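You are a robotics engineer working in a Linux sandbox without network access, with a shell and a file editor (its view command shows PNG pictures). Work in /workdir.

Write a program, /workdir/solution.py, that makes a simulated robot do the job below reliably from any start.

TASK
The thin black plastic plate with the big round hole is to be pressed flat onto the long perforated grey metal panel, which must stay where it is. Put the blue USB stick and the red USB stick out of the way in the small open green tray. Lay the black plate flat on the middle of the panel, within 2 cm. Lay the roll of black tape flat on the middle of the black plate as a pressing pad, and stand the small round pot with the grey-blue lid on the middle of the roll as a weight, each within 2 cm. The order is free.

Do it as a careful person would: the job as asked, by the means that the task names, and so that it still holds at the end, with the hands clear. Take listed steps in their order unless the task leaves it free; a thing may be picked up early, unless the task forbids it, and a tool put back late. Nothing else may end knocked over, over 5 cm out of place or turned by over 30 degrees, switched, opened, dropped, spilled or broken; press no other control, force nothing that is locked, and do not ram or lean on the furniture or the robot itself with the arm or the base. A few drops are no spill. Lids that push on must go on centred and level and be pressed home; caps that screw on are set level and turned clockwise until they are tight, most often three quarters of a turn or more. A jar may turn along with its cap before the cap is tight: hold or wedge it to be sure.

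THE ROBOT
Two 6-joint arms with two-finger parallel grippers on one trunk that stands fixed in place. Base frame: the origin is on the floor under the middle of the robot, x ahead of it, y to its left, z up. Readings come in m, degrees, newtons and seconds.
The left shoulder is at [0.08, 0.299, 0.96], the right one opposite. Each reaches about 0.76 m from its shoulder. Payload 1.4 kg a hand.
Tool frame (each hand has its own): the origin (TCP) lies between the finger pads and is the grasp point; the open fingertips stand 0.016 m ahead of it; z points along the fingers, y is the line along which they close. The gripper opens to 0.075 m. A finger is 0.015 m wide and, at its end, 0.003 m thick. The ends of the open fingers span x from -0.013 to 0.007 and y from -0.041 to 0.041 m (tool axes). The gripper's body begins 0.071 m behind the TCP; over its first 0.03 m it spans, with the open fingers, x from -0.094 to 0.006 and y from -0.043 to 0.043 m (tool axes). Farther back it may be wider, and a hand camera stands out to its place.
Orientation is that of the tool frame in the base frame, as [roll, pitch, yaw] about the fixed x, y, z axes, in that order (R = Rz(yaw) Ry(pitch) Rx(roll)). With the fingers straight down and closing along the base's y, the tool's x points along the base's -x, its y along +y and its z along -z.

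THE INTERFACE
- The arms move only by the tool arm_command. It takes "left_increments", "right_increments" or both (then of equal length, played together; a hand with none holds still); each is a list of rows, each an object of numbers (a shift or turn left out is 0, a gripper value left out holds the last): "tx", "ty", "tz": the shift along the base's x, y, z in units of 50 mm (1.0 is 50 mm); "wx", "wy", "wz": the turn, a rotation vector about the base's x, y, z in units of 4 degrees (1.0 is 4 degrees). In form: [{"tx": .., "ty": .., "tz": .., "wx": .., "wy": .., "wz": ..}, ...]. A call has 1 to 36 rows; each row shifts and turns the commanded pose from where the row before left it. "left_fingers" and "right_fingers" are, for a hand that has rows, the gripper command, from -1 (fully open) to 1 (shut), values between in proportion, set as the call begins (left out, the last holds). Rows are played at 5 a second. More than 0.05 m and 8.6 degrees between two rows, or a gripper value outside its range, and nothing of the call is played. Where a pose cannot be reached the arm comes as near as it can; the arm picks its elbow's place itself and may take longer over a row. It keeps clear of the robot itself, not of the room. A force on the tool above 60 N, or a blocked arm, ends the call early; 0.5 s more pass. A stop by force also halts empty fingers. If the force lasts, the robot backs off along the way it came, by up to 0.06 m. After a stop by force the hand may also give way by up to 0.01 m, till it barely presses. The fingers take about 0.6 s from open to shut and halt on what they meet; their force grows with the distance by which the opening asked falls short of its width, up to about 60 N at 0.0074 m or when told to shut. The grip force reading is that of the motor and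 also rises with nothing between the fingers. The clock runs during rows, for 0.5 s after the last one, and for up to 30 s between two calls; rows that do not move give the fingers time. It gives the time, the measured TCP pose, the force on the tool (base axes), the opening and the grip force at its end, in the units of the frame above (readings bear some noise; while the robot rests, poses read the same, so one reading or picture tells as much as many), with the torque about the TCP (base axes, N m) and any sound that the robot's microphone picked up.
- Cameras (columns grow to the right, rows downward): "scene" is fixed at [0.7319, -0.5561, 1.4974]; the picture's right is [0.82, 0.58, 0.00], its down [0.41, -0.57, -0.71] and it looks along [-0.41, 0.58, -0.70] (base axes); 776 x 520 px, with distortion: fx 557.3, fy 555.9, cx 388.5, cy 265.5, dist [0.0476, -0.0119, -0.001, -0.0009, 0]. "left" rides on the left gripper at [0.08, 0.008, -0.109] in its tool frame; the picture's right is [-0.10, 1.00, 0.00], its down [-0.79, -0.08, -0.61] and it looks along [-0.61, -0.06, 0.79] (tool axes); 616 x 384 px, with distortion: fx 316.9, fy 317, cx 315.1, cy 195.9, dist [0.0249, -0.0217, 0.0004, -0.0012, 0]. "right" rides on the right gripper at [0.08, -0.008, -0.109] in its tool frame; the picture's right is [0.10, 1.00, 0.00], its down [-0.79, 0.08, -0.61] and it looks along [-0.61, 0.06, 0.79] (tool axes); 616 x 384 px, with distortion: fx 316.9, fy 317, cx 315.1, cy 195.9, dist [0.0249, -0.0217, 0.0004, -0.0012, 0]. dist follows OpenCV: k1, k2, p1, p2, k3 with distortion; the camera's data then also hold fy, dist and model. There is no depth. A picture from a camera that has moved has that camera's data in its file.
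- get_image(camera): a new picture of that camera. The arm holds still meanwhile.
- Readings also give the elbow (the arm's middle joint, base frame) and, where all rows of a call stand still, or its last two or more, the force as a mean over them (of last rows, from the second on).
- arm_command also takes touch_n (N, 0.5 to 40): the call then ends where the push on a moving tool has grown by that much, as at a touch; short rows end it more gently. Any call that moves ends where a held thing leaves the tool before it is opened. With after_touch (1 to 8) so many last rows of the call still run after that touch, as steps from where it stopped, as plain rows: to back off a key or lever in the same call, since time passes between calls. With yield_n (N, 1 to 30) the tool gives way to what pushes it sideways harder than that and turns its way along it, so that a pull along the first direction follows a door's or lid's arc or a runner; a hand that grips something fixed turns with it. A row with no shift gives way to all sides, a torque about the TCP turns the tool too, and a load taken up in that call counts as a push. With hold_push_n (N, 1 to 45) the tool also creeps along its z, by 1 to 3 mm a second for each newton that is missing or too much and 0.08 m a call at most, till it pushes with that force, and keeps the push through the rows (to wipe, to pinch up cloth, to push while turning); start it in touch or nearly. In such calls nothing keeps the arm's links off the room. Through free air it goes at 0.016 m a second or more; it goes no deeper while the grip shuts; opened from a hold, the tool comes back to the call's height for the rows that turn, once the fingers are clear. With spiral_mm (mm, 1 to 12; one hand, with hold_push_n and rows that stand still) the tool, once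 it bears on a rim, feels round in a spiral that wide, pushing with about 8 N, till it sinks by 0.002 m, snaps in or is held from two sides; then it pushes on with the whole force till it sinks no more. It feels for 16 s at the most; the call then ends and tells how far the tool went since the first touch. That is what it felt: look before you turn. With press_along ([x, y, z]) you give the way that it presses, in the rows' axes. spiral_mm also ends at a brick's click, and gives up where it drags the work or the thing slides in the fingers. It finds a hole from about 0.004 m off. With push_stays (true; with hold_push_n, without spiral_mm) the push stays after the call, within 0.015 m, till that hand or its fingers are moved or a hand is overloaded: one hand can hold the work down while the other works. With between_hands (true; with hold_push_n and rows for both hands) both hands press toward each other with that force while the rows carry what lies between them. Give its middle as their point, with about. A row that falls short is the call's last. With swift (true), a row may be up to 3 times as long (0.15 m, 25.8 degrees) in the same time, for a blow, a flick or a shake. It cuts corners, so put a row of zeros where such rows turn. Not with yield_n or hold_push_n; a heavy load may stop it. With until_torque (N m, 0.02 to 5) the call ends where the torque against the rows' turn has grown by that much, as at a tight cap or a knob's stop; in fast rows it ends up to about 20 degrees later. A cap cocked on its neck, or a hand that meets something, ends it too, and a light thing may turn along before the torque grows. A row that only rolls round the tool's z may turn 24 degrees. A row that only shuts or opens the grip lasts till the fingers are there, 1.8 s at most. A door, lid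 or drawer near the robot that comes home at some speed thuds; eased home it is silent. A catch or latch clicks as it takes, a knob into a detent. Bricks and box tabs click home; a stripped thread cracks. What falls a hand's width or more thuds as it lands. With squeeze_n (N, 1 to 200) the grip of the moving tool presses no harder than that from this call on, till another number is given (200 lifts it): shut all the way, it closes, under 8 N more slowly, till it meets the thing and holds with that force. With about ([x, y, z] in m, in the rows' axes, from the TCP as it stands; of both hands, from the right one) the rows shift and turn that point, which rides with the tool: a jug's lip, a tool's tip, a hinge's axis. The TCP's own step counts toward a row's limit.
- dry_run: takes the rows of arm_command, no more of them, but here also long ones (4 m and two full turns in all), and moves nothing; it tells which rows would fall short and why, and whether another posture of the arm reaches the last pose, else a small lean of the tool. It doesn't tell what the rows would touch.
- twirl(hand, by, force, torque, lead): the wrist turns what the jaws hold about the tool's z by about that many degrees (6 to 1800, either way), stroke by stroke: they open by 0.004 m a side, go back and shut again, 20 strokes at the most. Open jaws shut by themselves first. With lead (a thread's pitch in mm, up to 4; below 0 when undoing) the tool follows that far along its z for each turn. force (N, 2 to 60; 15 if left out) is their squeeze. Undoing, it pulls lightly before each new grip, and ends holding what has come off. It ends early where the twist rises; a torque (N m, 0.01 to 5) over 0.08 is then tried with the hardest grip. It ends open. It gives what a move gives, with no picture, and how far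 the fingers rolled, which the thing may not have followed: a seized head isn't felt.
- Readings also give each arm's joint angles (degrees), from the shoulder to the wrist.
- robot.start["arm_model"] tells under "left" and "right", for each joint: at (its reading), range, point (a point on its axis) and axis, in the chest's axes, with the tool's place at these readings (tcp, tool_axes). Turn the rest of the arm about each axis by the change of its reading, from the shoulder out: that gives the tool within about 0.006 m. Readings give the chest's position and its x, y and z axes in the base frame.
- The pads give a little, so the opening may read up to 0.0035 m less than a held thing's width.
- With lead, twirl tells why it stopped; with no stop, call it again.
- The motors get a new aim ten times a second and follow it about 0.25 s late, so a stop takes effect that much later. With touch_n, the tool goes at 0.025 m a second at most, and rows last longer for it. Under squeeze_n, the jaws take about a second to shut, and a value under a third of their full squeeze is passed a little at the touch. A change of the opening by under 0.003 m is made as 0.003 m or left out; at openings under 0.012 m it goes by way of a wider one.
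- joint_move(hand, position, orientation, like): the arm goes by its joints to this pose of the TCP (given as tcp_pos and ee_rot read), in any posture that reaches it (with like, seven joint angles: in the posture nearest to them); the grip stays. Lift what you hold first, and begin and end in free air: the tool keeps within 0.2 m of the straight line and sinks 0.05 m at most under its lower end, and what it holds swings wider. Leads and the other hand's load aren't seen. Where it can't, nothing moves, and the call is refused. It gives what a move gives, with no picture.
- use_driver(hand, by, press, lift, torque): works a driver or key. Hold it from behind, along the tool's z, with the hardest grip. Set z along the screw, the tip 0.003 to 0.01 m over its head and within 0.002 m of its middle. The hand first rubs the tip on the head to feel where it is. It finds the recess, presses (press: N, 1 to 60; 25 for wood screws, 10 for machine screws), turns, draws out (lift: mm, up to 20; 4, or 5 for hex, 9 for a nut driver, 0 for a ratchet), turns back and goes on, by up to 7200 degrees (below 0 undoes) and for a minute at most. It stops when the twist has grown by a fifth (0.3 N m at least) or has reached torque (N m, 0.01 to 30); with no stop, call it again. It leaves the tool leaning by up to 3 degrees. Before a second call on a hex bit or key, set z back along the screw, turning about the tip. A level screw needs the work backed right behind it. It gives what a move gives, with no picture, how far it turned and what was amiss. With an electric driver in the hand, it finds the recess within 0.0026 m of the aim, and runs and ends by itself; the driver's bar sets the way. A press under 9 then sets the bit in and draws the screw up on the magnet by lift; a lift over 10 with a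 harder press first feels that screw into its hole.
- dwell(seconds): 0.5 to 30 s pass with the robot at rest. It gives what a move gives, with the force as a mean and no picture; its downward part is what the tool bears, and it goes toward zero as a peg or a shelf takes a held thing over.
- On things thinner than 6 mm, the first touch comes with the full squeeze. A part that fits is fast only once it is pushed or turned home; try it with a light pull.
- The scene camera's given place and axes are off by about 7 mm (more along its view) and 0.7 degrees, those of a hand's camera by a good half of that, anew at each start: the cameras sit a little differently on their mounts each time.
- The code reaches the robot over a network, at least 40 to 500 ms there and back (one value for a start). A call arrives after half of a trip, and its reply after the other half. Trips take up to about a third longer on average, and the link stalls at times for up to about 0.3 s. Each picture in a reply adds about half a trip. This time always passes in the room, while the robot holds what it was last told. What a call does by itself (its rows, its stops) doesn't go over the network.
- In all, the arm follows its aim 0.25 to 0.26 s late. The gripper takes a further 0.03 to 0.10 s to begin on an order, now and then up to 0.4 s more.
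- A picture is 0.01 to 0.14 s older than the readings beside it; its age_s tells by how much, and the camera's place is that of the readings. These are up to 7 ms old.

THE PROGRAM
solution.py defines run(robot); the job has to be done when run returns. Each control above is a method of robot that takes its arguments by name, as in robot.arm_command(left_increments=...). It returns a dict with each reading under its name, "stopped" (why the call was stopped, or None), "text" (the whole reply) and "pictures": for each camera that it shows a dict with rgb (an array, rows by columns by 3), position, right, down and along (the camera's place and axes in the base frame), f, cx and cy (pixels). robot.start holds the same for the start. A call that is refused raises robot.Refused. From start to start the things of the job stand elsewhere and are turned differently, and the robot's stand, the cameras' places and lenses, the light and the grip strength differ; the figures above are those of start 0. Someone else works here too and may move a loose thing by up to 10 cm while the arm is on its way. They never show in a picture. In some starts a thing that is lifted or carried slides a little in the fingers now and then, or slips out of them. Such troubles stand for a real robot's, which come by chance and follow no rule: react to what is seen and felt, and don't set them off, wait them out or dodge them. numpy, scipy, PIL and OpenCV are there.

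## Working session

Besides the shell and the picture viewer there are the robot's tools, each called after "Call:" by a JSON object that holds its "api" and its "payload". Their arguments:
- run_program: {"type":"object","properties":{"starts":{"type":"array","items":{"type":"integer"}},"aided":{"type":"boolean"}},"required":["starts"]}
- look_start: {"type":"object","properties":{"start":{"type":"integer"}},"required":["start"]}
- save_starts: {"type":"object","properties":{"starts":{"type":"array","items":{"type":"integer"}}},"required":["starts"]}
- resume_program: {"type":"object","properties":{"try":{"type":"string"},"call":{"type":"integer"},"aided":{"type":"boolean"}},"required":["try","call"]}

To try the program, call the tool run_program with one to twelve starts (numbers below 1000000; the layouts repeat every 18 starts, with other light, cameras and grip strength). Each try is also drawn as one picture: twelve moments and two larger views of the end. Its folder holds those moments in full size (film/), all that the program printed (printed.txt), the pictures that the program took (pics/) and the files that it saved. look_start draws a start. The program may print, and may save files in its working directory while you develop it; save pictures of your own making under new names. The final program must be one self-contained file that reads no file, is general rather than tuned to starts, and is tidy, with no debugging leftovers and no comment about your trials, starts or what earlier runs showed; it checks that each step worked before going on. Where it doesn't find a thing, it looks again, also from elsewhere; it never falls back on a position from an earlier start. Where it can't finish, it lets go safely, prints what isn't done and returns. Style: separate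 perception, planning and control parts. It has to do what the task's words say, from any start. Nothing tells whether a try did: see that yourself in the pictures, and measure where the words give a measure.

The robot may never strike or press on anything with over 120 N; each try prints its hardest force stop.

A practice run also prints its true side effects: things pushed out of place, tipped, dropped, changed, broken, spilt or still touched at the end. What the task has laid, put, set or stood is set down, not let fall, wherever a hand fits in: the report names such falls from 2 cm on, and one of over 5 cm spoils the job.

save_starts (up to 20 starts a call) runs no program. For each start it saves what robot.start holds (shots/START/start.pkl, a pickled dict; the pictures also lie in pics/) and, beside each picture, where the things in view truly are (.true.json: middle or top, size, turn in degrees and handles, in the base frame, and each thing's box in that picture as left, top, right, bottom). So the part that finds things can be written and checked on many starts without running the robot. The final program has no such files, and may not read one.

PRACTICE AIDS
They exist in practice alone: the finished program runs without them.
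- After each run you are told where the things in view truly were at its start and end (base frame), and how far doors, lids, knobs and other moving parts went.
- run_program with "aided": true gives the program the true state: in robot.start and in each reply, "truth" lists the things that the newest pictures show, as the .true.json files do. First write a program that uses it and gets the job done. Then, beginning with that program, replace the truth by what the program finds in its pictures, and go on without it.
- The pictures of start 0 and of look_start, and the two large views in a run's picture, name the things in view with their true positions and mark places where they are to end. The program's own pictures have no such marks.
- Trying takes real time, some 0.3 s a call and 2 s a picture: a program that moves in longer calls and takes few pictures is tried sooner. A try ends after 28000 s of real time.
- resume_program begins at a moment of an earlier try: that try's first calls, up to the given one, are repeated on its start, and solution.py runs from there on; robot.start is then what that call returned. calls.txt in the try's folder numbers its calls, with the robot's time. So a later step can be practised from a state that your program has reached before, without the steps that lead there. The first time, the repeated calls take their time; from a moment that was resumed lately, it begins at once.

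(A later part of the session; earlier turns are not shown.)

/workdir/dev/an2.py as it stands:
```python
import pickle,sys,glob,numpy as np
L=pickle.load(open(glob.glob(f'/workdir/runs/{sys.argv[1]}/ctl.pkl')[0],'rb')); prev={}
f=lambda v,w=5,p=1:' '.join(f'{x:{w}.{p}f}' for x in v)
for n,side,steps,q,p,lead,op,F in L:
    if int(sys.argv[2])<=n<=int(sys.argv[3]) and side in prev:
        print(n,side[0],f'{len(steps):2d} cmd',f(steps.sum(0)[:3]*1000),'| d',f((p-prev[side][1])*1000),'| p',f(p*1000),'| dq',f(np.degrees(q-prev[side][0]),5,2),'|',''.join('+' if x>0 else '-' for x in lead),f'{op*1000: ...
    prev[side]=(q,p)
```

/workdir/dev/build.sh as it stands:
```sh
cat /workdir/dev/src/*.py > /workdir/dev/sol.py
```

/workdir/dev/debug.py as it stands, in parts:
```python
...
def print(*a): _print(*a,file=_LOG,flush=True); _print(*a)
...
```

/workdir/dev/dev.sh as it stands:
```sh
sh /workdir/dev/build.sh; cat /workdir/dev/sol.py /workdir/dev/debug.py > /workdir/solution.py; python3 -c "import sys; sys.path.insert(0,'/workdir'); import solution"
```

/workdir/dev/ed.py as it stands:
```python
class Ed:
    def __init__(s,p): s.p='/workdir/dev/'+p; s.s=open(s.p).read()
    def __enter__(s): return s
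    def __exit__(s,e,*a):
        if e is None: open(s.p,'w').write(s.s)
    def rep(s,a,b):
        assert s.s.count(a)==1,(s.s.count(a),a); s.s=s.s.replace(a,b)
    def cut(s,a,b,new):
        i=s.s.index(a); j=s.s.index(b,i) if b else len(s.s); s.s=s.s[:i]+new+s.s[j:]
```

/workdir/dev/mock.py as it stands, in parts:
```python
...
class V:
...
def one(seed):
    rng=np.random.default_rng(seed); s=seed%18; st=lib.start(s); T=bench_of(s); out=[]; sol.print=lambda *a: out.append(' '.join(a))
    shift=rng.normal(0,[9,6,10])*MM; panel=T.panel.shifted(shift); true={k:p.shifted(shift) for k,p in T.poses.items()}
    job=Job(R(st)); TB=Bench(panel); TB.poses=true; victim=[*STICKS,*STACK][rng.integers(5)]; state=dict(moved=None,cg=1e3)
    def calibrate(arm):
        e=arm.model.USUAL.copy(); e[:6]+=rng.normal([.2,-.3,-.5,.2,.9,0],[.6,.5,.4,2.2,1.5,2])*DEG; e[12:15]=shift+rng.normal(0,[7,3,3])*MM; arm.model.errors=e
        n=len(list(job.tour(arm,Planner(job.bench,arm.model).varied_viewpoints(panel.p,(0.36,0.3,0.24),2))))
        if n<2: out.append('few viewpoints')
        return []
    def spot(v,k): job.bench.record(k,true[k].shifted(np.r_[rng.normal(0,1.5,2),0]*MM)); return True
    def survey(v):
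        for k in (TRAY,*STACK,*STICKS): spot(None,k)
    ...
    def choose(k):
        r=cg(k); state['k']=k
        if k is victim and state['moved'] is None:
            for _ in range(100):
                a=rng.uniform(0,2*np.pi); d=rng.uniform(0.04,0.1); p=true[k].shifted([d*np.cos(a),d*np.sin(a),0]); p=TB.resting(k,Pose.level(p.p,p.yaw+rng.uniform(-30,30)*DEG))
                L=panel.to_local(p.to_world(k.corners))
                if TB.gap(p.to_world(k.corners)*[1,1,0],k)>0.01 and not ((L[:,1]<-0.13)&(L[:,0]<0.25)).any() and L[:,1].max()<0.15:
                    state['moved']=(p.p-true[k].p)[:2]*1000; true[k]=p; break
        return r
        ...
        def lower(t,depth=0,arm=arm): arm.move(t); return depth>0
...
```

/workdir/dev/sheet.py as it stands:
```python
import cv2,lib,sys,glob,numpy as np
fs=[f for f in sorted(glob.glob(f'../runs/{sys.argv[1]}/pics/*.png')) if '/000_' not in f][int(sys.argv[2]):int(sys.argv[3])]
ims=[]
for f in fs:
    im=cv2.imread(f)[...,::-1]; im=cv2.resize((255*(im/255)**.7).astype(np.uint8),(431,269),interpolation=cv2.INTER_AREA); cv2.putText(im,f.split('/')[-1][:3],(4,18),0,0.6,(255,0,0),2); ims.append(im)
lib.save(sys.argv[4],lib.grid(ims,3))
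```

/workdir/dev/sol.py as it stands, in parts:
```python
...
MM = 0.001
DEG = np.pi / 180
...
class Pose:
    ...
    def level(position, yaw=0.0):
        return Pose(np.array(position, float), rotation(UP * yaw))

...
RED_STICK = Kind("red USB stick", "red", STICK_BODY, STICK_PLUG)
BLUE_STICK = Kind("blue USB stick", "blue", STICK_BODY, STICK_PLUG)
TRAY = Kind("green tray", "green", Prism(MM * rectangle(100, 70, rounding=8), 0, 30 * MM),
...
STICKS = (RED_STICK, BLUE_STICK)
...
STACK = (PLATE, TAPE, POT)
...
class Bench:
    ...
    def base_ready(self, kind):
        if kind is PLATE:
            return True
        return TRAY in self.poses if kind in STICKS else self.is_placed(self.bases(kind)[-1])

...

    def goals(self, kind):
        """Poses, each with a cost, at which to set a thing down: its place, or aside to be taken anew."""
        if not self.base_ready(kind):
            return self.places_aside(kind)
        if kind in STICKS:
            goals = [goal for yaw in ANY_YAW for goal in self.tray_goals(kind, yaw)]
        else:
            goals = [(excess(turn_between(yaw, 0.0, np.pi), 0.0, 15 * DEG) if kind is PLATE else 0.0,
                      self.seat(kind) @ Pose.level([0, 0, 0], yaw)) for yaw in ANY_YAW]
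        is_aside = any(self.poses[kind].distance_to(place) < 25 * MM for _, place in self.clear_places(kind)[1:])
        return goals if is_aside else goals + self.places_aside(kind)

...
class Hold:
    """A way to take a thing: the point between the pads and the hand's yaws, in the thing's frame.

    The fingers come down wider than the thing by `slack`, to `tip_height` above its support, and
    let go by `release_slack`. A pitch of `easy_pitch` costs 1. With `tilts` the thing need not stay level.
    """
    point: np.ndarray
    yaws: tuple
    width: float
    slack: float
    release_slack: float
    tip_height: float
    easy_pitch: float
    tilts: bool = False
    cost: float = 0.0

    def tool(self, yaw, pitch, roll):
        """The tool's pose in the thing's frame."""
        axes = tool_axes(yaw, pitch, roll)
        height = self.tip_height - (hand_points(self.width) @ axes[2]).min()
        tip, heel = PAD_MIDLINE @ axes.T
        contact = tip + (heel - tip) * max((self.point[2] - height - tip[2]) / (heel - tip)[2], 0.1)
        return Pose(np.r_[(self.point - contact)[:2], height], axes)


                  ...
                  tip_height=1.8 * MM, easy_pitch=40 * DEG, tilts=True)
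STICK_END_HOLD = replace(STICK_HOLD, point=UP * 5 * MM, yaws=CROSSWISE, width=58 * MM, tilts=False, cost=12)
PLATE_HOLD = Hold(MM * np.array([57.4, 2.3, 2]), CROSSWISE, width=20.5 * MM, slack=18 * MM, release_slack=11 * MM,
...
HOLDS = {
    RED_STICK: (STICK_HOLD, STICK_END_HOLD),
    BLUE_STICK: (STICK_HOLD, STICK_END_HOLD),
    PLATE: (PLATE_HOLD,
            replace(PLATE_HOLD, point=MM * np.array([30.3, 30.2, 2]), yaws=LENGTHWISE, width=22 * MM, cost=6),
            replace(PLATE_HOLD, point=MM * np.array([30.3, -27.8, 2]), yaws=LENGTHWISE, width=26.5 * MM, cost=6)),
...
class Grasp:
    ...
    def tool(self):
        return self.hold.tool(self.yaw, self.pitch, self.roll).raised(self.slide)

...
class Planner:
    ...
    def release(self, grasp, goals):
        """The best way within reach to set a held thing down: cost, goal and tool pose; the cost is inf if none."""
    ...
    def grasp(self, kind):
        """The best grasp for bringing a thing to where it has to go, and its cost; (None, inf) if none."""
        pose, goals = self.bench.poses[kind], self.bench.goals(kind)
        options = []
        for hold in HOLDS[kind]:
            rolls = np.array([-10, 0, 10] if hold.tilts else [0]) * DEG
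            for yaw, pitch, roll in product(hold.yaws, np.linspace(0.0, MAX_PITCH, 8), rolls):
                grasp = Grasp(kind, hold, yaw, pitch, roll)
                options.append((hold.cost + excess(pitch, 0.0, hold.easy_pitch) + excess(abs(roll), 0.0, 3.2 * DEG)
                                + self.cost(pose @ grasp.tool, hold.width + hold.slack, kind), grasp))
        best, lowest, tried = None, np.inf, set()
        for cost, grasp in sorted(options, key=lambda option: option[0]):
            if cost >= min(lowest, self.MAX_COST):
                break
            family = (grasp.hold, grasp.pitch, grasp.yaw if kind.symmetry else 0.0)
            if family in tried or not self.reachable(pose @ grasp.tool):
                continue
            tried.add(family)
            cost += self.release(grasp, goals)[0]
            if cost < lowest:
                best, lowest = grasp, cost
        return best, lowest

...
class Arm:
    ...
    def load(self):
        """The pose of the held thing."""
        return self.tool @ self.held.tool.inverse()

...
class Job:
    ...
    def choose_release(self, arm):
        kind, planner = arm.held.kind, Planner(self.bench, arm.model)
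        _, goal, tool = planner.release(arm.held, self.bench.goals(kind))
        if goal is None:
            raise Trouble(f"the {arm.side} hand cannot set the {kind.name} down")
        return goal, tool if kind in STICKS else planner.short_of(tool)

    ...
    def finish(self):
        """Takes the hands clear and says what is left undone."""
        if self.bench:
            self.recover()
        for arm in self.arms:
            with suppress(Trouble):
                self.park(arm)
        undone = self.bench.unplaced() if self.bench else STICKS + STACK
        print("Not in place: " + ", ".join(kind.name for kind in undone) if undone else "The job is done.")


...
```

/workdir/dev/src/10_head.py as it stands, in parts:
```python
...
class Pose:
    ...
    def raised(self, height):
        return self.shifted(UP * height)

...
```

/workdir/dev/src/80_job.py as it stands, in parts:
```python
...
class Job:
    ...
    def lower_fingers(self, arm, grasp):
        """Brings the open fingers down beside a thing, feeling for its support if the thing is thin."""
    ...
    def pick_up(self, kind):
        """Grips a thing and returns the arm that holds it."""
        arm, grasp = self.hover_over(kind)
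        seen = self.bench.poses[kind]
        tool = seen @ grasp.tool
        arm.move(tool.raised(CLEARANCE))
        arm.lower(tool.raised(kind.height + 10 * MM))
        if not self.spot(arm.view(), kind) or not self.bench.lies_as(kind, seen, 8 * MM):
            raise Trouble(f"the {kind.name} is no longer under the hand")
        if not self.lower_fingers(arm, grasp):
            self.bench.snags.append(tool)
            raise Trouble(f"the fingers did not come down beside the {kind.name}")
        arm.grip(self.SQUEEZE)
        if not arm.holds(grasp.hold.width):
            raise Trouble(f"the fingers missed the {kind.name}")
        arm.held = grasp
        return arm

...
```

View /tmp/a.png

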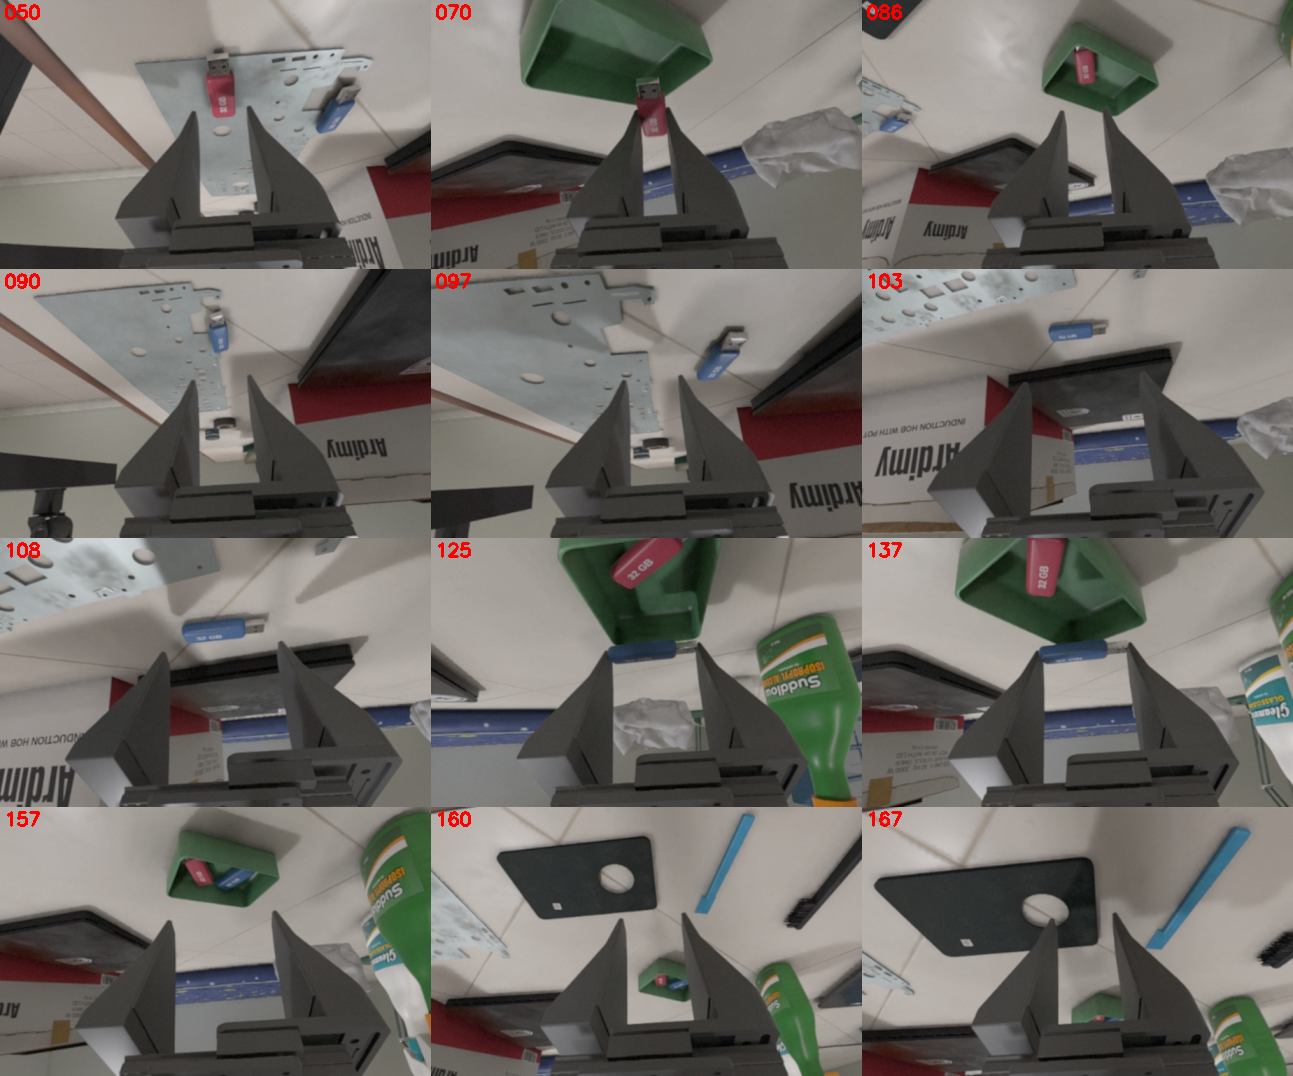

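View /tmp/b.png

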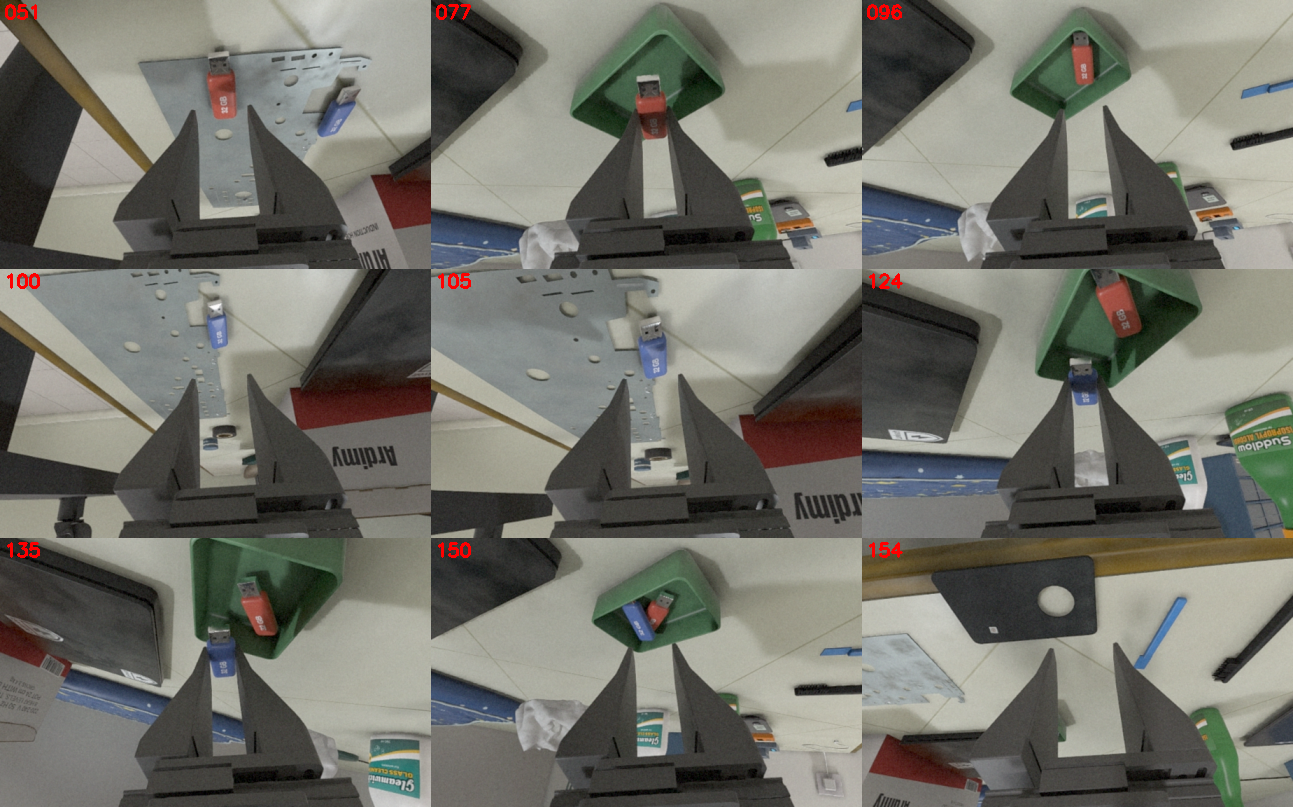

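```bash
cd /workdir/dev; cp sol.py sol_v1_13of13.py; python - <<'E'
from ed import Ed
with Ed('src/60_plan.py') as e:
    e.rep('''    def goals(self, kind):
        """Poses, each with a cost, at which to set a thing down: its place, or aside to be taken anew."""
        if not self.base_ready(kind):''','''    def goals(self, kind, hold):
        """Poses, each with a cost, at which to set a held thing down: its place, or aside to be taken anew."""
        if hold.interim or not self.base_ready(kind):''')
    e.rep('''With `tilts` the thing need not stay level.
''','''With `tilts` the thing need not stay level.
    An `interim` hold is too wide for the thing's place, and only serves to fetch it nearer.
''')
    e.rep("    tilts: bool = False\n","    tilts: bool = False\n    interim: bool = False\n")
    e.rep("width=58 * MM, tilts=False, cost=12)","width=58 * MM, tilts=False, interim=True)")
    e.rep('''        pose, goals = self.bench.poses[kind], self.bench.goals(kind)
        options = []
''','''        pose, options = self.bench.poses[kind], []
        goals = {hold: self.bench.goals(kind, hold) for hold in HOLDS[kind]}
''')
    e.rep("cost += self.release(grasp, goals)[0]","cost += self.release(grasp, goals[grasp.hold])[0]")
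with Ed('src/80_job.py') as e:
    e.rep("self.bench.goals(kind))","self.bench.goals(kind, arm.held.hold))")
with Ed('mock.py') as e:
    e.rep("r=cg(k); state['k']=k\n","r=cg(k); state['k']=k\n        if k in STICKS and (r[1].roll or r[1].hold.interim): out.append(f'{k.name[:4]} {r[0].side} roll {r[1].roll/DEG:.0f} w {r[1].hold.width*1000:.0f}')\n")
    e.rep("victim=[*STICKS,*STACK][rng.integers(5)]","victim=[*STICKS,*STACK][rng.integers(5)] if seed<1000 else BLUE_STICK")
E
sh build.sh; export OMP_NUM_THREADS=1 OPENBLAS_NUM_THREADS=1; (timeout 300 python mock.py "range(1000,1150,2)" > /tmp/m0.txt 2>&1 &  timeout 300 python mock.py "range(1001,1150,2)" > /tmp/m1.txt 2>&1; wait); cat /tmp/m?.txt | wc -l; cat /tmp/m?.txt | grep "roll -\?[0-9]\|fail\|Not in\|GIVE\|Trace\|few\|carton -" | sed 's/blue USB stick//g; s/The job is done.//; s/work_on.*pt/pt/; s/The  is not yet in its place./ASIDE/' | cut -c1-200
```

```text
150
1014 6  [ -2. -58.] carton 36 3s blue left roll -10 w 18 |  
1020 12  [ 27. -88.] carton -11 3s  left  pt-21 [  18. -161.  146.] tcp [  29. -104.   34.] head -68 pitch 35
1056 12  [ -8. -39.] carton -1 3s  left  pt-2 [  21. -151.  183.] tcp [ 59. -61.  18.] head 65 pitch 25
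1076 14  [ 13. -51.] carton -10 3s  left  pt-3 [  -0. -160.  148.] tcp [ 49. -77.  16.] head 81 pitch 20
1080 0  [ 35. -47.] carton -8 3s  left  pt-3 [  32. -193.  174.] tcp [  60. -102.   34.] head -106 pitch 15
1090 10  [ 13. -48.] carton -3 3s  left  pt-3 [  37. -168.  174.] tcp [ 60. -75.  34.] head -105 pitch 20
1102 4  [ 40. -64.] carton -8 3s  left  pt-21 [  32. -159.  146.] tcp [  46. -103.   34.] head -61 pitch 35
1104 6  [36. 44.] carton 16 3s blue left roll -10 w 18 |  
1110 12  [ 35. -27.] carton 11 3s 2x blue left roll -10 w 18 |  
1116 0  [ 53. -54.] carton -3 3s blue left roll 10 w 18 |  left  pt-21 [   7. -153.  166.] tcp [  67. -120.   60.] head -85 pitch 21
1128 12  [ 24. -35.] carton 15 3s blue left roll -10 w 18 |  
1146 12  [ 38. -47.] carton 12 3s blue left roll 10 w 18 |  
1015 7  [ 51. -43.] carton 1 3s blue left roll 10 w 18 |  left  pt-21 [  39. -149.  148.] tcp [  69. -115.   30.] head -78 pitch 35
1017 9  [-11. -93.] carton 48 4s blue right roll 0 w 58 | ASIDE |  
1023 15  [ 33. -70.] carton -3 3s  left  pt-21 [  22. -153.  166.] tcp [ 54. -97.  58.] head -72 pitch 30
1057 13  [43. 60.] carton 18 3s blue left roll 10 w 18 |  
1067 5  [ 25. -93.] carton 10 3s blue left roll -10 w 18 |  left  pt-23 [  43. -140.  146.] tcp [  9. -89.  36.] head 59 pitch 25
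1071 9  [-18. -49.] carton 42 3s blue left roll 10 w 18 | blue left roll -10 w 18 |  
1081 1  [ 37. -55.] carton -17 3s blue left roll -10 w 18 |  left  pt-3 [  19. -167.  168.] tcp [  51. -105.   18.] head 66 pitch 15
1087 7  [ 37. -51.] carton 16 3s blue left roll 10 w 18 |  
1093 13  [ 19. -44.] carton 12 3s blue left roll -10 w 18 |  
1107 9  [-47.  43.] carton 56 3s blue left roll 10 w 18 |  
1121 5  [  8. -87.] carton -14 3s  left  pt-3 [  23. -169.  171.] tcp [ 27. -78.  16.] head -87 pitch 25
1125 9  [-47.  21.] carton 19 3s blue left roll 10 w 18 |  
1129 13  [ 43. -86.] carton -0 3s blue left roll 10 w 18 |  left  pt-21 [  40. -153.  174.] tcp [  74. -112.   59.] head -77 pitch 31
1139 5  [42. 59.] carton 48 3s blue left roll -10 w 18 |  
1149 15  [ 14. -74.] carton -16 3s  left  pt-3 [  24. -174.  160.] tcp [ 37. -78.  16.] head -103 pitch 25
```

```bash
cd /workdir/dev; python - <<'E'
from ed import Ed
with Ed('src/80_job.py') as e:
    e.rep("        arm.lower(tool.raised(kind.height + 10 * MM))\n","        blocked = arm.lower(tool.raised(kind.height + 10 * MM))\n")
    e.rep("        if not self.lower_fingers(arm, grasp):","        if blocked or not self.lower_fingers(arm, grasp):")
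with Ed('mock.py') as e:
    e.rep("(L[:,0]<0.25)","(L[:,0]<0.06)")
    e.rep("a=rng.uniform(0,2*np.pi);","a=rng.uniform(0,2*np.pi) if seed<2000 else rng.uniform(-.8,.8);")
E
python - <<'E'
import glob
n=0
for f in sorted(glob.glob('/workdir/runs/01[3-9]*/log.txt')):
    L=open(f).read().split('\n')
    for a,b in zip(L,L[1:]):
        if 'touch True' in a and 'confirm' in b: print(f[14:26],a[:90])
E
sh dev.sh; export OMP_NUM_THREADS=1 OPENBLAS_NUM_THREADS=1; (timeout 300 python mock.py "range(2000,2040,2)" > /tmp/m0.txt 2>&1 &  timeout 300 python mock.py "range(2001,2040,2)" > /tmp/m1.txt 2>&1; wait); cat /tmp/m?.txt | wc -l; cat /tmp/m?.txt | grep "roll -\?[0-9]\|fail\|Not in\|GIVE\|Trace\|few\|carton -" | sed 's/blue USB stick//g; s/The job is done.//; s/work_on.*pt/pt/; s/The  is not yet in its place./ASIDE/' | cut -c1-160
```

```text
40
2000 2  [85.  2.] carton 18 3s blue left roll 10 w 18 |  
2002 4  [ 44. -25.] carton -2 3s blue left roll -10 w 18 |  left  pt-3 [   4. -152.  165.] tcp [  75. -104.   17.] head 67 pitch 30
2004 6  [ 45. -14.] carton 7 3s blue left roll -10 w 18 |  left  pt-3 [   9. -143.  170.] tcp [  86. -104.   17.] head 60 pitch 35
2006 8  [51. -1.] carton 39 3s blue left roll 10 w 18 |  
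2010 12  [42. 35.] carton 15 3s blue left roll 10 w 18 |  
2016 0  [84. 45.] carton 39 3s blue left roll 10 w 18 |  
2022 6  [63. 21.] carton 31 4s blue left roll 10 w 18 | blue left roll 0 w 58 | ASIDE | blue left roll -10 w 18 |  
2024 8  [51. 15.] carton 5 3s blue left roll -10 w 18 |  left  pt-3 [  45. -154.  175.] tcp [ 115. -112.   17.] head 59 pitch 35
2028 12  [ 96. -20.] carton 20 3s blue left roll 10 w 18 |  
2032 16  [ 91. -10.] carton -3 3s blue left roll 10 w 18 |  left  pt-21 [  37. -181.  128.] tcp [  94. -157.   18.] head -89 pitch 25
2034 0  [69. 15.] carton 18 3s blue left roll 10 w 18 |  
2036 2  [49. 26.] carton 29 3s blue left roll 10 w 18 |  
2038 4  [ 59. -31.] carton -12 3s blue left roll -10 w 18 |  left  pt-3 [  16. -170.  173.] tcp [  68. -116.   18.] head 64 pitch 25
2001 3  [65. 61.] carton 56 3s blue left roll 10 w 18 |  
2005 7  [64. -0.] carton 41 3s blue left roll 10 w 18 |  
2007 9  [ 54. -12.] carton 15 4s blue left roll 10 w 18 | blue left roll 0 w 58 | 2x ASIDE | blue right roll 0 w 58 |  
2009 11  [ 42. -32.] carton -14 3s  left  pt-3 [ -32. -164.  143.] tcp [  62. -102.   16.] head 70 pitch 35
2011 13  [65. 46.] carton 59 3s blue left roll 10 w 18 |  
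2015 17  [84. 35.] carton 11 4s blue left roll 10 w 18 | A step failed: the left arm cannot reach a pose. | blue left roll 0 w 58 | ASIDE | The tape roll is not
2021 5  [ 45. -20.] carton 11 3s blue left roll 10 w 18 |  
2029 13  [92. 16.] carton 22 3s blue left roll 10 w 18 |  
2031 15  [92. 26.] carton 36 3s blue left roll 10 w 18 |  
2033 17  [79. 46.] carton 28 3s blue left roll -10 w 18 |  
2035 1  [ 50. -45.] carton -1 3s blue left roll 10 w 18 |  left  pt-21 [  29. -151.  150.] tcp [  71. -119.   36.] head -89 pitch 30
2037 3  [ 61. -15.] carton 20 3s blue left roll 10 w 18 |  
2039 5  [ 71. -15.] carton 2 3s blue left roll -10 w 18 |  left  pt-18 [  41. -148.  135.] tcp [  89. -134.   36.] head 68 pitch 20
```

Call:
{"api": "run_program", "payload": {"starts": [117,43], "aided": true}}

```text
start 117: the program ran to its end; ended at 501 s after 293 calls; force stops 0; side effects: none; picture: runs/022_start117/film.png
truly, at the start (base frame, m): usb stick middle [0.571, 0.084, 0.725], turned 88.0 degrees; green sorting tray top [0.652, 0.349, 0.721], turned 22.0 degrees; usb stick middle [0.482, 0.128, 0.726], turned 87.0 degrees; black fan cover middle [0.475, 0.287, 0.721], turned 87.0 degrees; keyboard backing plate middle [0.498, -0.023, 0.72], turned 87.0 degrees; insulating tape middle [0.538, -0.294, 0.729], turned 157.0 degrees; thermal paste pot middle [0.489, -0.393, 0.732], turned 87.0 degrees; broken white clip middle [0.487, -0.147, 0.723], turned 98.0 degrees; paste pot lid middle [0.489, -0.393, 0.746], turned 87.0 degrees; paste spreader middle [0.485, 0.418, 0.722], turned 162.0 degrees
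truly, at the end (base frame, m): usb stick middle [0.668, 0.36, 0.728], turned -18.0 degrees; green sorting tray top [0.653, 0.351, 0.721], turned 22.0 degrees; usb stick middle [0.632, 0.343, 0.728], turned 151.0 degrees; black fan cover middle [0.499, -0.026, 0.723], turned 87.0 degrees; keyboard backing plate middle [0.498, -0.023, 0.72], turned 87.0 degrees; insulating tape middle [0.501, -0.025, 0.735], turned -177.0 degrees; thermal paste pot middle [0.504, -0.025, 0.757], turned 98.0 degrees; paste spreader middle [0.485, 0.418, 0.722], turned 162.0 degrees; black brush middle [0.491, 0.528, 0.726], turned 169.0 degrees; alcohol spray trigger middle [0.669, 0.53, 0.899], turned to -0.0 degrees (shut 0.0, open 20.0); paste pot lid middle [0.504, -0.025, 0.771], turned 98.0 degrees; green sorting tray middle [0.653, 0.351, 0.734], turned 22.0 degrees; white connector middle [0.738, -0.39, 0.917], turned 171.0 degrees
truly, parts that move: laptop lid turns from 0 (shut) to 125 (open) degrees: -0 at the start, -0 to -0 on the way, -0 at the end; top middle drawer unit drawer slides from 0 (shut) to 455 (open) mm: 0 at the start, 0 to 0 on the way, 0 at the end; alcohol spray trigger turns from 0 (shut) to 20 (open) degrees: -0 at the start, -0 to -0 on the way, -0 at the end; bench scale tare button slides from 0 (shut) to 2 (open) mm: -0 at the start, -0 to -0 on the way, -0 at the end; spray bottle trigger turns from 0 (shut) to 20 (open) degrees: -0 at the start, -0 to -0 on the way, -0 at the end
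The red USB stick is in its place.
A step failed: the blue USB stick is no longer under the hand.
A step failed: the fingers missed the blue USB stick.
The blue USB stick is not yet in its place.
The blue USB stick is in its place.
The black plate is in its place.
A step failed: the right arm was stopped: stopped in row 5 (right hand): the held thing left the tool; the commanded pose is now the measured one.
The tape roll is in its place.
The pot is in its place.
The job is done.

start 43: the program ran to its end; ended at 315 s after 185 calls; force stops 0; side effects: none; picture: runs/022_start43/film.png
truly, at the start (base frame, m): usb stick middle [0.566, 0.195, 0.723], turned 93.0 degrees; green sorting tray top [0.636, 0.43, 0.718], turned -54.0 degrees; usb stick middle [0.473, 0.23, 0.724], turned 93.0 degrees; black fan cover middle [0.481, 0.365, 0.719], turned 93.0 degrees; keyboard backing plate middle [0.504, 0.081, 0.718], turned 93.0 degrees; insulating tape middle [0.579, -0.131, 0.727], turned -4.0 degrees; thermal paste pot middle [0.53, -0.288, 0.73], turned 93.0 degrees; paste spreader middle [0.447, 0.519, 0.72], turned 168.0 degrees; paste pot lid middle [0.53, -0.288, 0.744], turned 93.0 degrees
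truly, at the end (base frame, m): usb stick middle [0.648, 0.419, 0.726], turned -180.0 degrees; green sorting tray top [0.636, 0.43, 0.718], turned -54.0 degrees; usb stick middle [0.623, 0.445, 0.726], turned -179.0 degrees; black fan cover middle [0.511, 0.077, 0.721], turned 94.0 degrees; keyboard backing plate middle [0.504, 0.081, 0.718], turned 93.0 degrees; insulating tape middle [0.504, 0.077, 0.733], turned 50.0 degrees; thermal paste pot middle [0.502, 0.077, 0.755], turned 132.0 degrees; paste spreader middle [0.447, 0.519, 0.72], turned 168.0 degrees; paste pot lid middle [0.502, 0.077, 0.769], turned 132.0 degrees; black brush middle [0.443, 0.629, 0.724], turned 175.0 degrees; green sorting tray middle [0.636, 0.43, 0.732], turned -54.0 degrees
truly, parts that move: top middle drawer unit drawer slides from 0 (shut) to 455 (open) mm: 0 at the start, 0 to 0 on the way, 0 at the end; laptop lid turns from 0 (shut) to 125 (open) degrees: -0 at the start, -0 to -0 on the way, -0 at the end; alcohol spray trigger turns from 0 (shut) to 20 (open) degrees: -0 at the start, -0 to -0 on the way, -0 at the end; middle middle drawer unit drawer slides from 0 (shut) to 455 (open) mm: 0 at the start, 0 to 0 on the way, 0 at the end; spray bottle trigger turns from 0 (shut) to 20 (open) degrees: -0 at the start, -0 to -0 on the way, -0 at the end
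The red USB stick is in its place.
The blue USB stick is in its place.
The black plate is in its place.
The tape roll is in its place.
The pot is in its place.
The job is done.
```

```bash
cd /workdir/dev; sed -n '/GRASP blue/,/GRASP black/p' ../runs/022_start117/log.txt | cut -c1-150; python -c "
import pickle;print(pickle.load(open('../runs/022_start117/picn.pkl','rb')))"; python sheet.py 022_start117 19 31 /tmp/a.png
```

```text
[ 75   155s] GRASP blue USB stick left yaw 268 pitch 35 roll 0 w 18 (579.0,88.8,744.0 88)
[ 78   162s]     confirm blue USB stick (577.5,84.0,744.0 89) col 0.71 edge 0.82 vis 1.00 err [-1.4 -4.8] yaw 0 tilt 11
[ 84   169s]     confirm blue USB stick (566.5,59.6,744.0 82) col 0.00 edge 0.41 vis 0.79 err [-94.8  -5.6] yaw 9 tilt 0
[ 84   169s]     search blue USB stick (659.2,65.1,742.0 74) col 0.67 edge 0.87 vis 1.00 err [-2.1 -0.1] yaw 1 tilt 0
A step failed: the blue USB stick is no longer under the hand.
[ 86   174s] GRASP blue USB stick left yaw -16 pitch 35 roll 0 w 58 (659.2,65.1,742.0 74)
[ 89   181s]     confirm blue USB stick (658.8,62.5,742.0 71) col 0.75 edge 0.99 vis 1.00 err [-2.4 -2.8] yaw 2 tilt 0
[ 94   187s]     confirm blue USB stick (658.8,60.4,742.0 72) col 0.75 edge 0.88 vis 1.00 err [-2.4 -4.8] yaw 1 tilt 0
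[103   197s]   touch True miss [ 3.2 -1.1 -1.9] [-1.6, 0.7, 1.7]
[104   198s]   lift 1.8 [-1.1  1.1  2.8] calls 1
[105   205s]   grip 0.0 7.2 tip z 10.6
A step failed: the fingers missed the blue USB stick.
[107   210s] GRASP blue USB stick left yaw -18 pitch 35 roll 0 w 58 (658.8,60.4,742.0 72)
[110   213s]     confirm blue USB stick (658.8,63.8,742.0 71) col 0.74 edge 0.99 vis 1.00 err [-3.5 -2.4] yaw 2 tilt 0
[115   220s]     confirm blue USB stick (660.0,58.5,742.0 72) col 0.77 edge 0.93 vis 1.00 err [-2.2 -7.7] yaw 1 tilt 0
[126   232s]   touch True miss [ 3.2 -0.5 -2. ] [2.3, -0.7, 0.9]
[128   234s]   lift 1.8 [ 2.4 -1.7  3.5] calls 2
[129   237s]   grip 57.0 16.4 tip z 1.3
[129   237s]   release (510.5,-24.1,744.0 28) pitch 35 roll -0 gap 221
[132   242s]     confirm green tray (629.8,331.1,742.0 -4) col 0.00 edge 0.00 vis 0.00 err [-23.4 -24. ] yaw 28 tilt 0
[133   242s]     confirm green tray (655.7,356.7,742.0 23) col 0.84 edge 0.96 vis 1.00 err [2.5 1.6] yaw 1 tilt 0
[133   242s]   release (510.5,-24.1,744.0 28) pitch 35 roll -0 gap 221
[140   251s]   touch True miss [ 0.6 -2.9  1.3] [2.7, -0.8, 0.4]
[140   251s]   let go, opening 57.0
[143   256s]     confirm green tray (631.3,332.3,742.0 -3) col 0.00 edge 0.00 vis 0.00 err [-21.9 -22.8] yaw 27 tilt 0
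[143   256s] LOCATE green tray
[145   261s]     confirm green tray (652.6,355.8,742.0 22) col 0.83 edge 0.98 vis 1.00 err [-0.6  0.7] yaw 2 tilt 0
[145   261s]     confirm blue USB stick (513.8,-25.2,744.0 23) col 0.66 edge 0.81 vis 1.00 err [ 0.1 -2.8] yaw 5 tilt 0
The blue USB stick is not yet in its place.
[145   261s] GRASP blue USB stick left yaw 23 pitch 35 roll 0 w 18 (513.8,-25.2,744.0 23)
[148   270s]     confirm blue USB stick (515.2,-22.1,744.0 27) col 0.67 edge 1.00 vis 1.00 err [1.5 0.3] yaw 1 tilt 0
[153   277s]     confirm blue USB stick (514.9,-20.8,744.0 28) col 0.64 edge 0.99 vis 1.00 err [1.2 1.5] yaw 0 tilt 0
[165   290s]   touch True miss [2.5 0.4 0.4] [-1.9, 1.7, 2.1]
[167   292s]   lift 1.8 [ 1.  -1.3  3. ] calls 2
[168   296s]   grip 17.0 16.9 tip z 7.1
[168   296s]   release (669.3,362.6,746.0 -28) pitch 35 roll 8 gap 6
[171   305s]     confirm green tray (653.9,356.2,742.0 21) col 0.81 edge 0.77 vis 0.79 err [0.7 1.1] yaw 3 tilt 0
[171   305s]   release (670.7,362.7,746.0 -29) pitch 35 roll 8 gap 6
[181   318s]   touch True miss [8.2 0.7 4.3] [0.2, -0.1, 4.4]
[181   318s]   let go, opening 17.0
[182   319s]    TEXT None ["left hand out of reach, approached as far as the arm can: row 1 (row 1: the arm can't take that pose from this posture; sh
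[184   322s]     confirm green tray (656.2,357.9,742.0 22) col 0.81 edge 0.96 vis 0.90 err [0.1 0.7] yaw 1 tilt 0
[184   322s]     confirm blue USB stick (673.6,365.6,746.0 -19) col 0.24 edge 0.55 vis 1.00 err [ 2.6 -0.8] yaw 2 tilt 0
The blue USB stick is in its place.
[184   322s] GRASP black plate left yaw -2 pitch 15 roll 0 w 20 (482.9,296.7,742.0 88)
[3, 5, 7, 9, 11, 13, 16, 18, 20, 22, 24, 26, 27, 31, 37, 54, 75, 78, 84, 89, 94, 110, 115, 132, 133, 143, 145, 148, 153, 171, 184, 187, 193, 215, 218, 223, 236, 238, 243, 251, 262, 265, 268, 277, 287, 289, 292]
```

View /tmp/a.png

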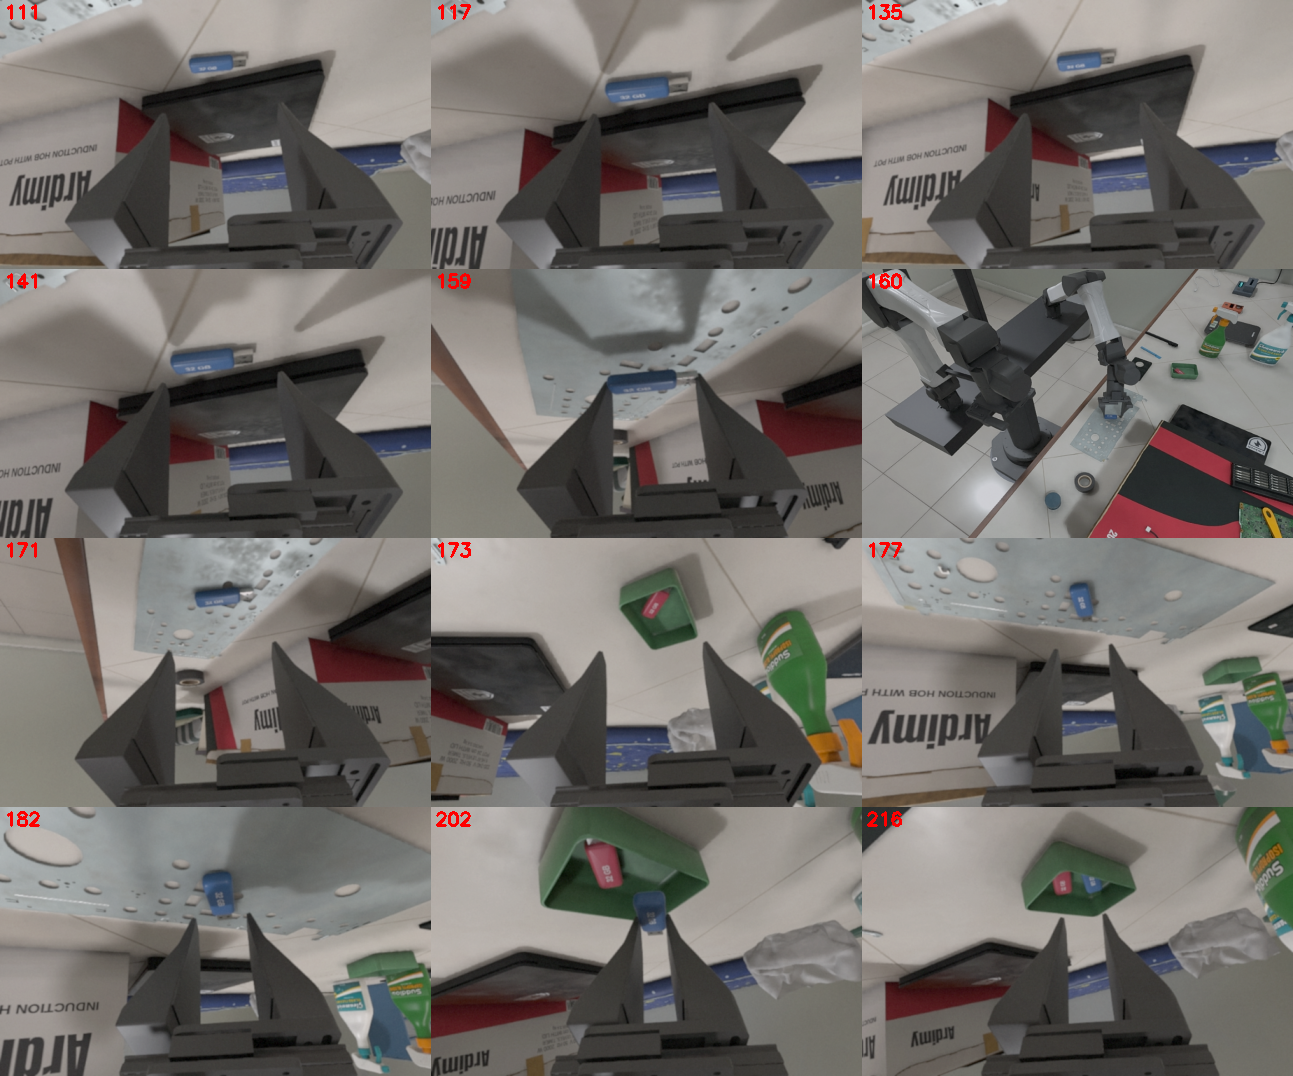

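```bash
cd /workdir/dev; python an2.py 022_start117 98 106 | cut -c1-170;  python an2.py 022_start117 124 130 | cut -c1-170; python an2.py 022_start117 176 184 | cut -c1-170; grep -h "TEXT None" ../runs/0[12]*/log.txt | cut -c1-260 | tail -5; grep -c "TEXT None" ../runs/0[12]*/log.txt | grep -v ":0" | tail
```

```text
98 l  2 cmd   0.0  -0.0  -2.9 | d  -0.0   0.0  -2.9 | p 650.7  64.0 759.5 | dq -0.00  0.36 -0.06 -0.26  0.00  0.00 | ++--++ 74 [-4.5, 2.2, 1.5]
99 l  2 cmd  -0.0   0.0  -3.0 | d   1.7  -1.1  -2.1 | p 652.4  62.9 757.4 | dq  0.03  0.43 -0.20 -0.69 -0.03 -0.00 | ++--++ 74 [-7.8, 3.5, 2.1]
100 l  2 cmd  -0.0   0.0  -3.0 | d  -0.0  -0.1  -0.2 | p 652.4  62.8 757.2 | dq  0.01  0.03 -0.01 -0.02  0.00  0.00 | ++--++ 74 [-8.6, 3.6, 3.2]
101 l  2 cmd  -0.0   0.0  -3.0 | d   0.4  -0.3  -0.2 | p 652.8  62.5 757.0 | dq  0.01  0.12 -0.15 -0.06  0.00  0.00 | ++--++ 74 [-9.1, 4.3, 3.2]
102 l  2 cmd  -0.0   0.0  -3.0 | d   1.4  -0.8  -0.4 | p 654.2  61.7 756.5 | dq  0.02  0.14 -0.02 -0.53 -0.03 -0.01 | ++--++ 74 [-7.5, 4.1, 4.8]
103 l  2 cmd   0.1  -0.0   9.0 | d   0.2   0.2   1.2 | p 654.4  61.9 757.7 | dq -0.04 -0.13 -0.01  0.11 -0.06 -0.02 | ++--++ 74 [-1.6, 0.7, 1.7]
104 l  2 cmd   7.0  -2.9  22.5 | d  -1.1   1.1   2.8 | p 653.3  63.0 760.5 | dq -0.03 -0.45  0.13  0.64  0.08 -0.00 | +---++ 74 [14.7, -6.0, -4.1]
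105 l  7 cmd   0.0   0.0   0.0 | d   2.0  -2.2   7.8 | p 655.3  60.8 768.3 | dq  0.14 -0.70 -0.13  0.16  0.11  0.04 | +---++ 0 [-3.6, 0.8, 0.1]
106 l  3 cmd   0.0   0.0   0.0 | d   1.8  -0.1   0.8 | p 657.1  60.7 769.1 | dq -0.06 -0.03  0.08 -0.53 -0.01 -0.00 | +---++ 10 [4.7, -1.7, -1.2]
124 l  2 cmd  -0.1   0.0  -3.1 | d  -0.1  -0.3  -0.3 | p 654.2  61.5 756.9 | dq  0.03  0.08 -0.09  0.02  0.00  0.01 | -++-++ 74 [-4.8, 2.7, 2.9]
125 l  2 cmd  -0.1   0.0  -3.1 | d   0.9  -0.7  -0.4 | p 655.1  60.8 756.5 | dq  0.02  0.07  0.09 -0.49 -0.03 -0.00 | -++-++ 74 [-9.2, 3.0, 4.1]
126 l  2 cmd   0.3  -0.1   9.2 | d   0.4  -0.3   1.2 | p 655.5  60.5 757.7 | dq  0.01 -0.16  0.11 -0.12  0.01  0.05 | -++-++ 74 [2.3, -0.7, 0.9]
127 l  2 cmd   7.1  -3.0  22.5 | d  -0.4   0.2   1.1 | p 655.2  60.7 758.8 | dq  0.01 -0.32  0.40 -0.09  0.06  0.13 | --+-++ 74 [0.1, -0.8, -0.9]
128 l  2 cmd  -3.0   1.3 -16.2 | d   2.8  -1.9   2.4 | p 657.9  58.8 761.2 | dq  0.12  0.51 -1.43  0.48  0.22 -0.01 | -+--++ 74 [5.1, -2.5, -0.2]
129 l  7 cmd   0.0   0.0   0.0 | d  -1.5   1.5  -2.0 | p 656.5  60.4 759.1 | dq -0.10  0.22 -0.21  0.56 -0.07  0.02 | -+--++ 57 [-8.1, 2.5, 0.8]
130 l  3 cmd   4.9  -2.0  38.1 | d  -0.6   1.1  16.7 | p 655.9  61.5 775.9 | dq -0.08 -2.00  0.11  2.03 -0.02 -0.03 | ---+++ 57 [2.4, -1.2, -2.3]
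176 l  3 cmd  -0.2  -0.0 -10.0 | d   1.6   0.4  -6.9 | p 664.1 367.1 778.4 | dq  0.01  0.92  0.06 -1.36  0.09  0.00 | +++-+- 17 [-1.6, -0.3, 4.9]
177 l  3 cmd  -7.0  -0.9  -8.5 | d  -0.2   0.5  -2.0 | p 663.8 367.7 776.3 | dq -0.05  0.18  0.16 -0.35 -0.01 -0.10 | +++++- 17 [-0.9, -0.5, 4.1]
178 l  2 cmd   1.1   0.2  -4.6 | d   0.8  -0.4  -5.1 | p 664.7 367.2 771.2 | dq -0.00  0.74 -0.14 -0.70 -0.19 -0.02 | +++-+- 17 [-7.3, -1.5, 5.9]
179 l  2 cmd  -0.0  -0.0  -3.0 | d   0.6  -0.1  -1.1 | p 665.3 367.1 770.1 | dq  0.01  0.25 -0.19 -0.11 -0.01 -0.01 | +++-+- 17 [-6.2, -1.2, 6.0]
180 l  2 cmd  -0.0  -0.0  -3.0 | d   1.0   0.3  -1.3 | p 666.3 367.4 768.8 | dq -0.01  0.29 -0.19 -0.27  0.01  0.03 | +++-+- 17 [-7.7, -1.2, 7.9]
181 l  2 cmd   0.1   0.0   6.0 | d   0.2   0.3   0.5 | p 666.5 367.7 769.3 | dq -0.03 -0.05  0.01 -0.03 -0.01 -0.03 | +++-+- 17 [0.2, -0.1, 4.4]
182 l  3 cmd   0.0   0.0   0.0 | d   3.0  -0.6   2.9 | p 669.5 367.2 772.2 | dq  0.10 -0.13 -0.11 -0.48  0.03  0.03 | +++-+- 25 [2.0, 0.0, -0.6]
183 l 14 cmd -59.5  14.6  95.1 | d -81.0  11.2  58.1 | p 588.5 378.4 830.3 | dq -2.87 -22.51 28.36 -5.20 -1.72 -2.00 | --+--- 25 [4.6, 1.0, -1.3]
[136   230s]    TEXT None ["left hand out of reach, approached as far as the arm can: row 1 (row 1: the arm can't take that pose from this posture; short by 0.0 m and 5.0 degrees)"]
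[182   319s]    TEXT None ["left hand out of reach, approached as far as the arm can: row 1 (row 1: the arm can't take that pose from this posture; short by 0.0 m and 5.0 degrees)"]
../runs/012_start5/log.txt:1
../runs/022_start117/log.txt:1
```

```bash
cd /workdir/dev; sh build.sh; cp sol.py ../solution.py; cd ..; python -c "import solution"; awk 'length>120' solution.py | wc -l; grep -c "truth\|_log\|pickle" solution.py; md5sum solution.py
```

```text
0
0
c2855a30abc29855fffd914f948e9cef  solution.py
```

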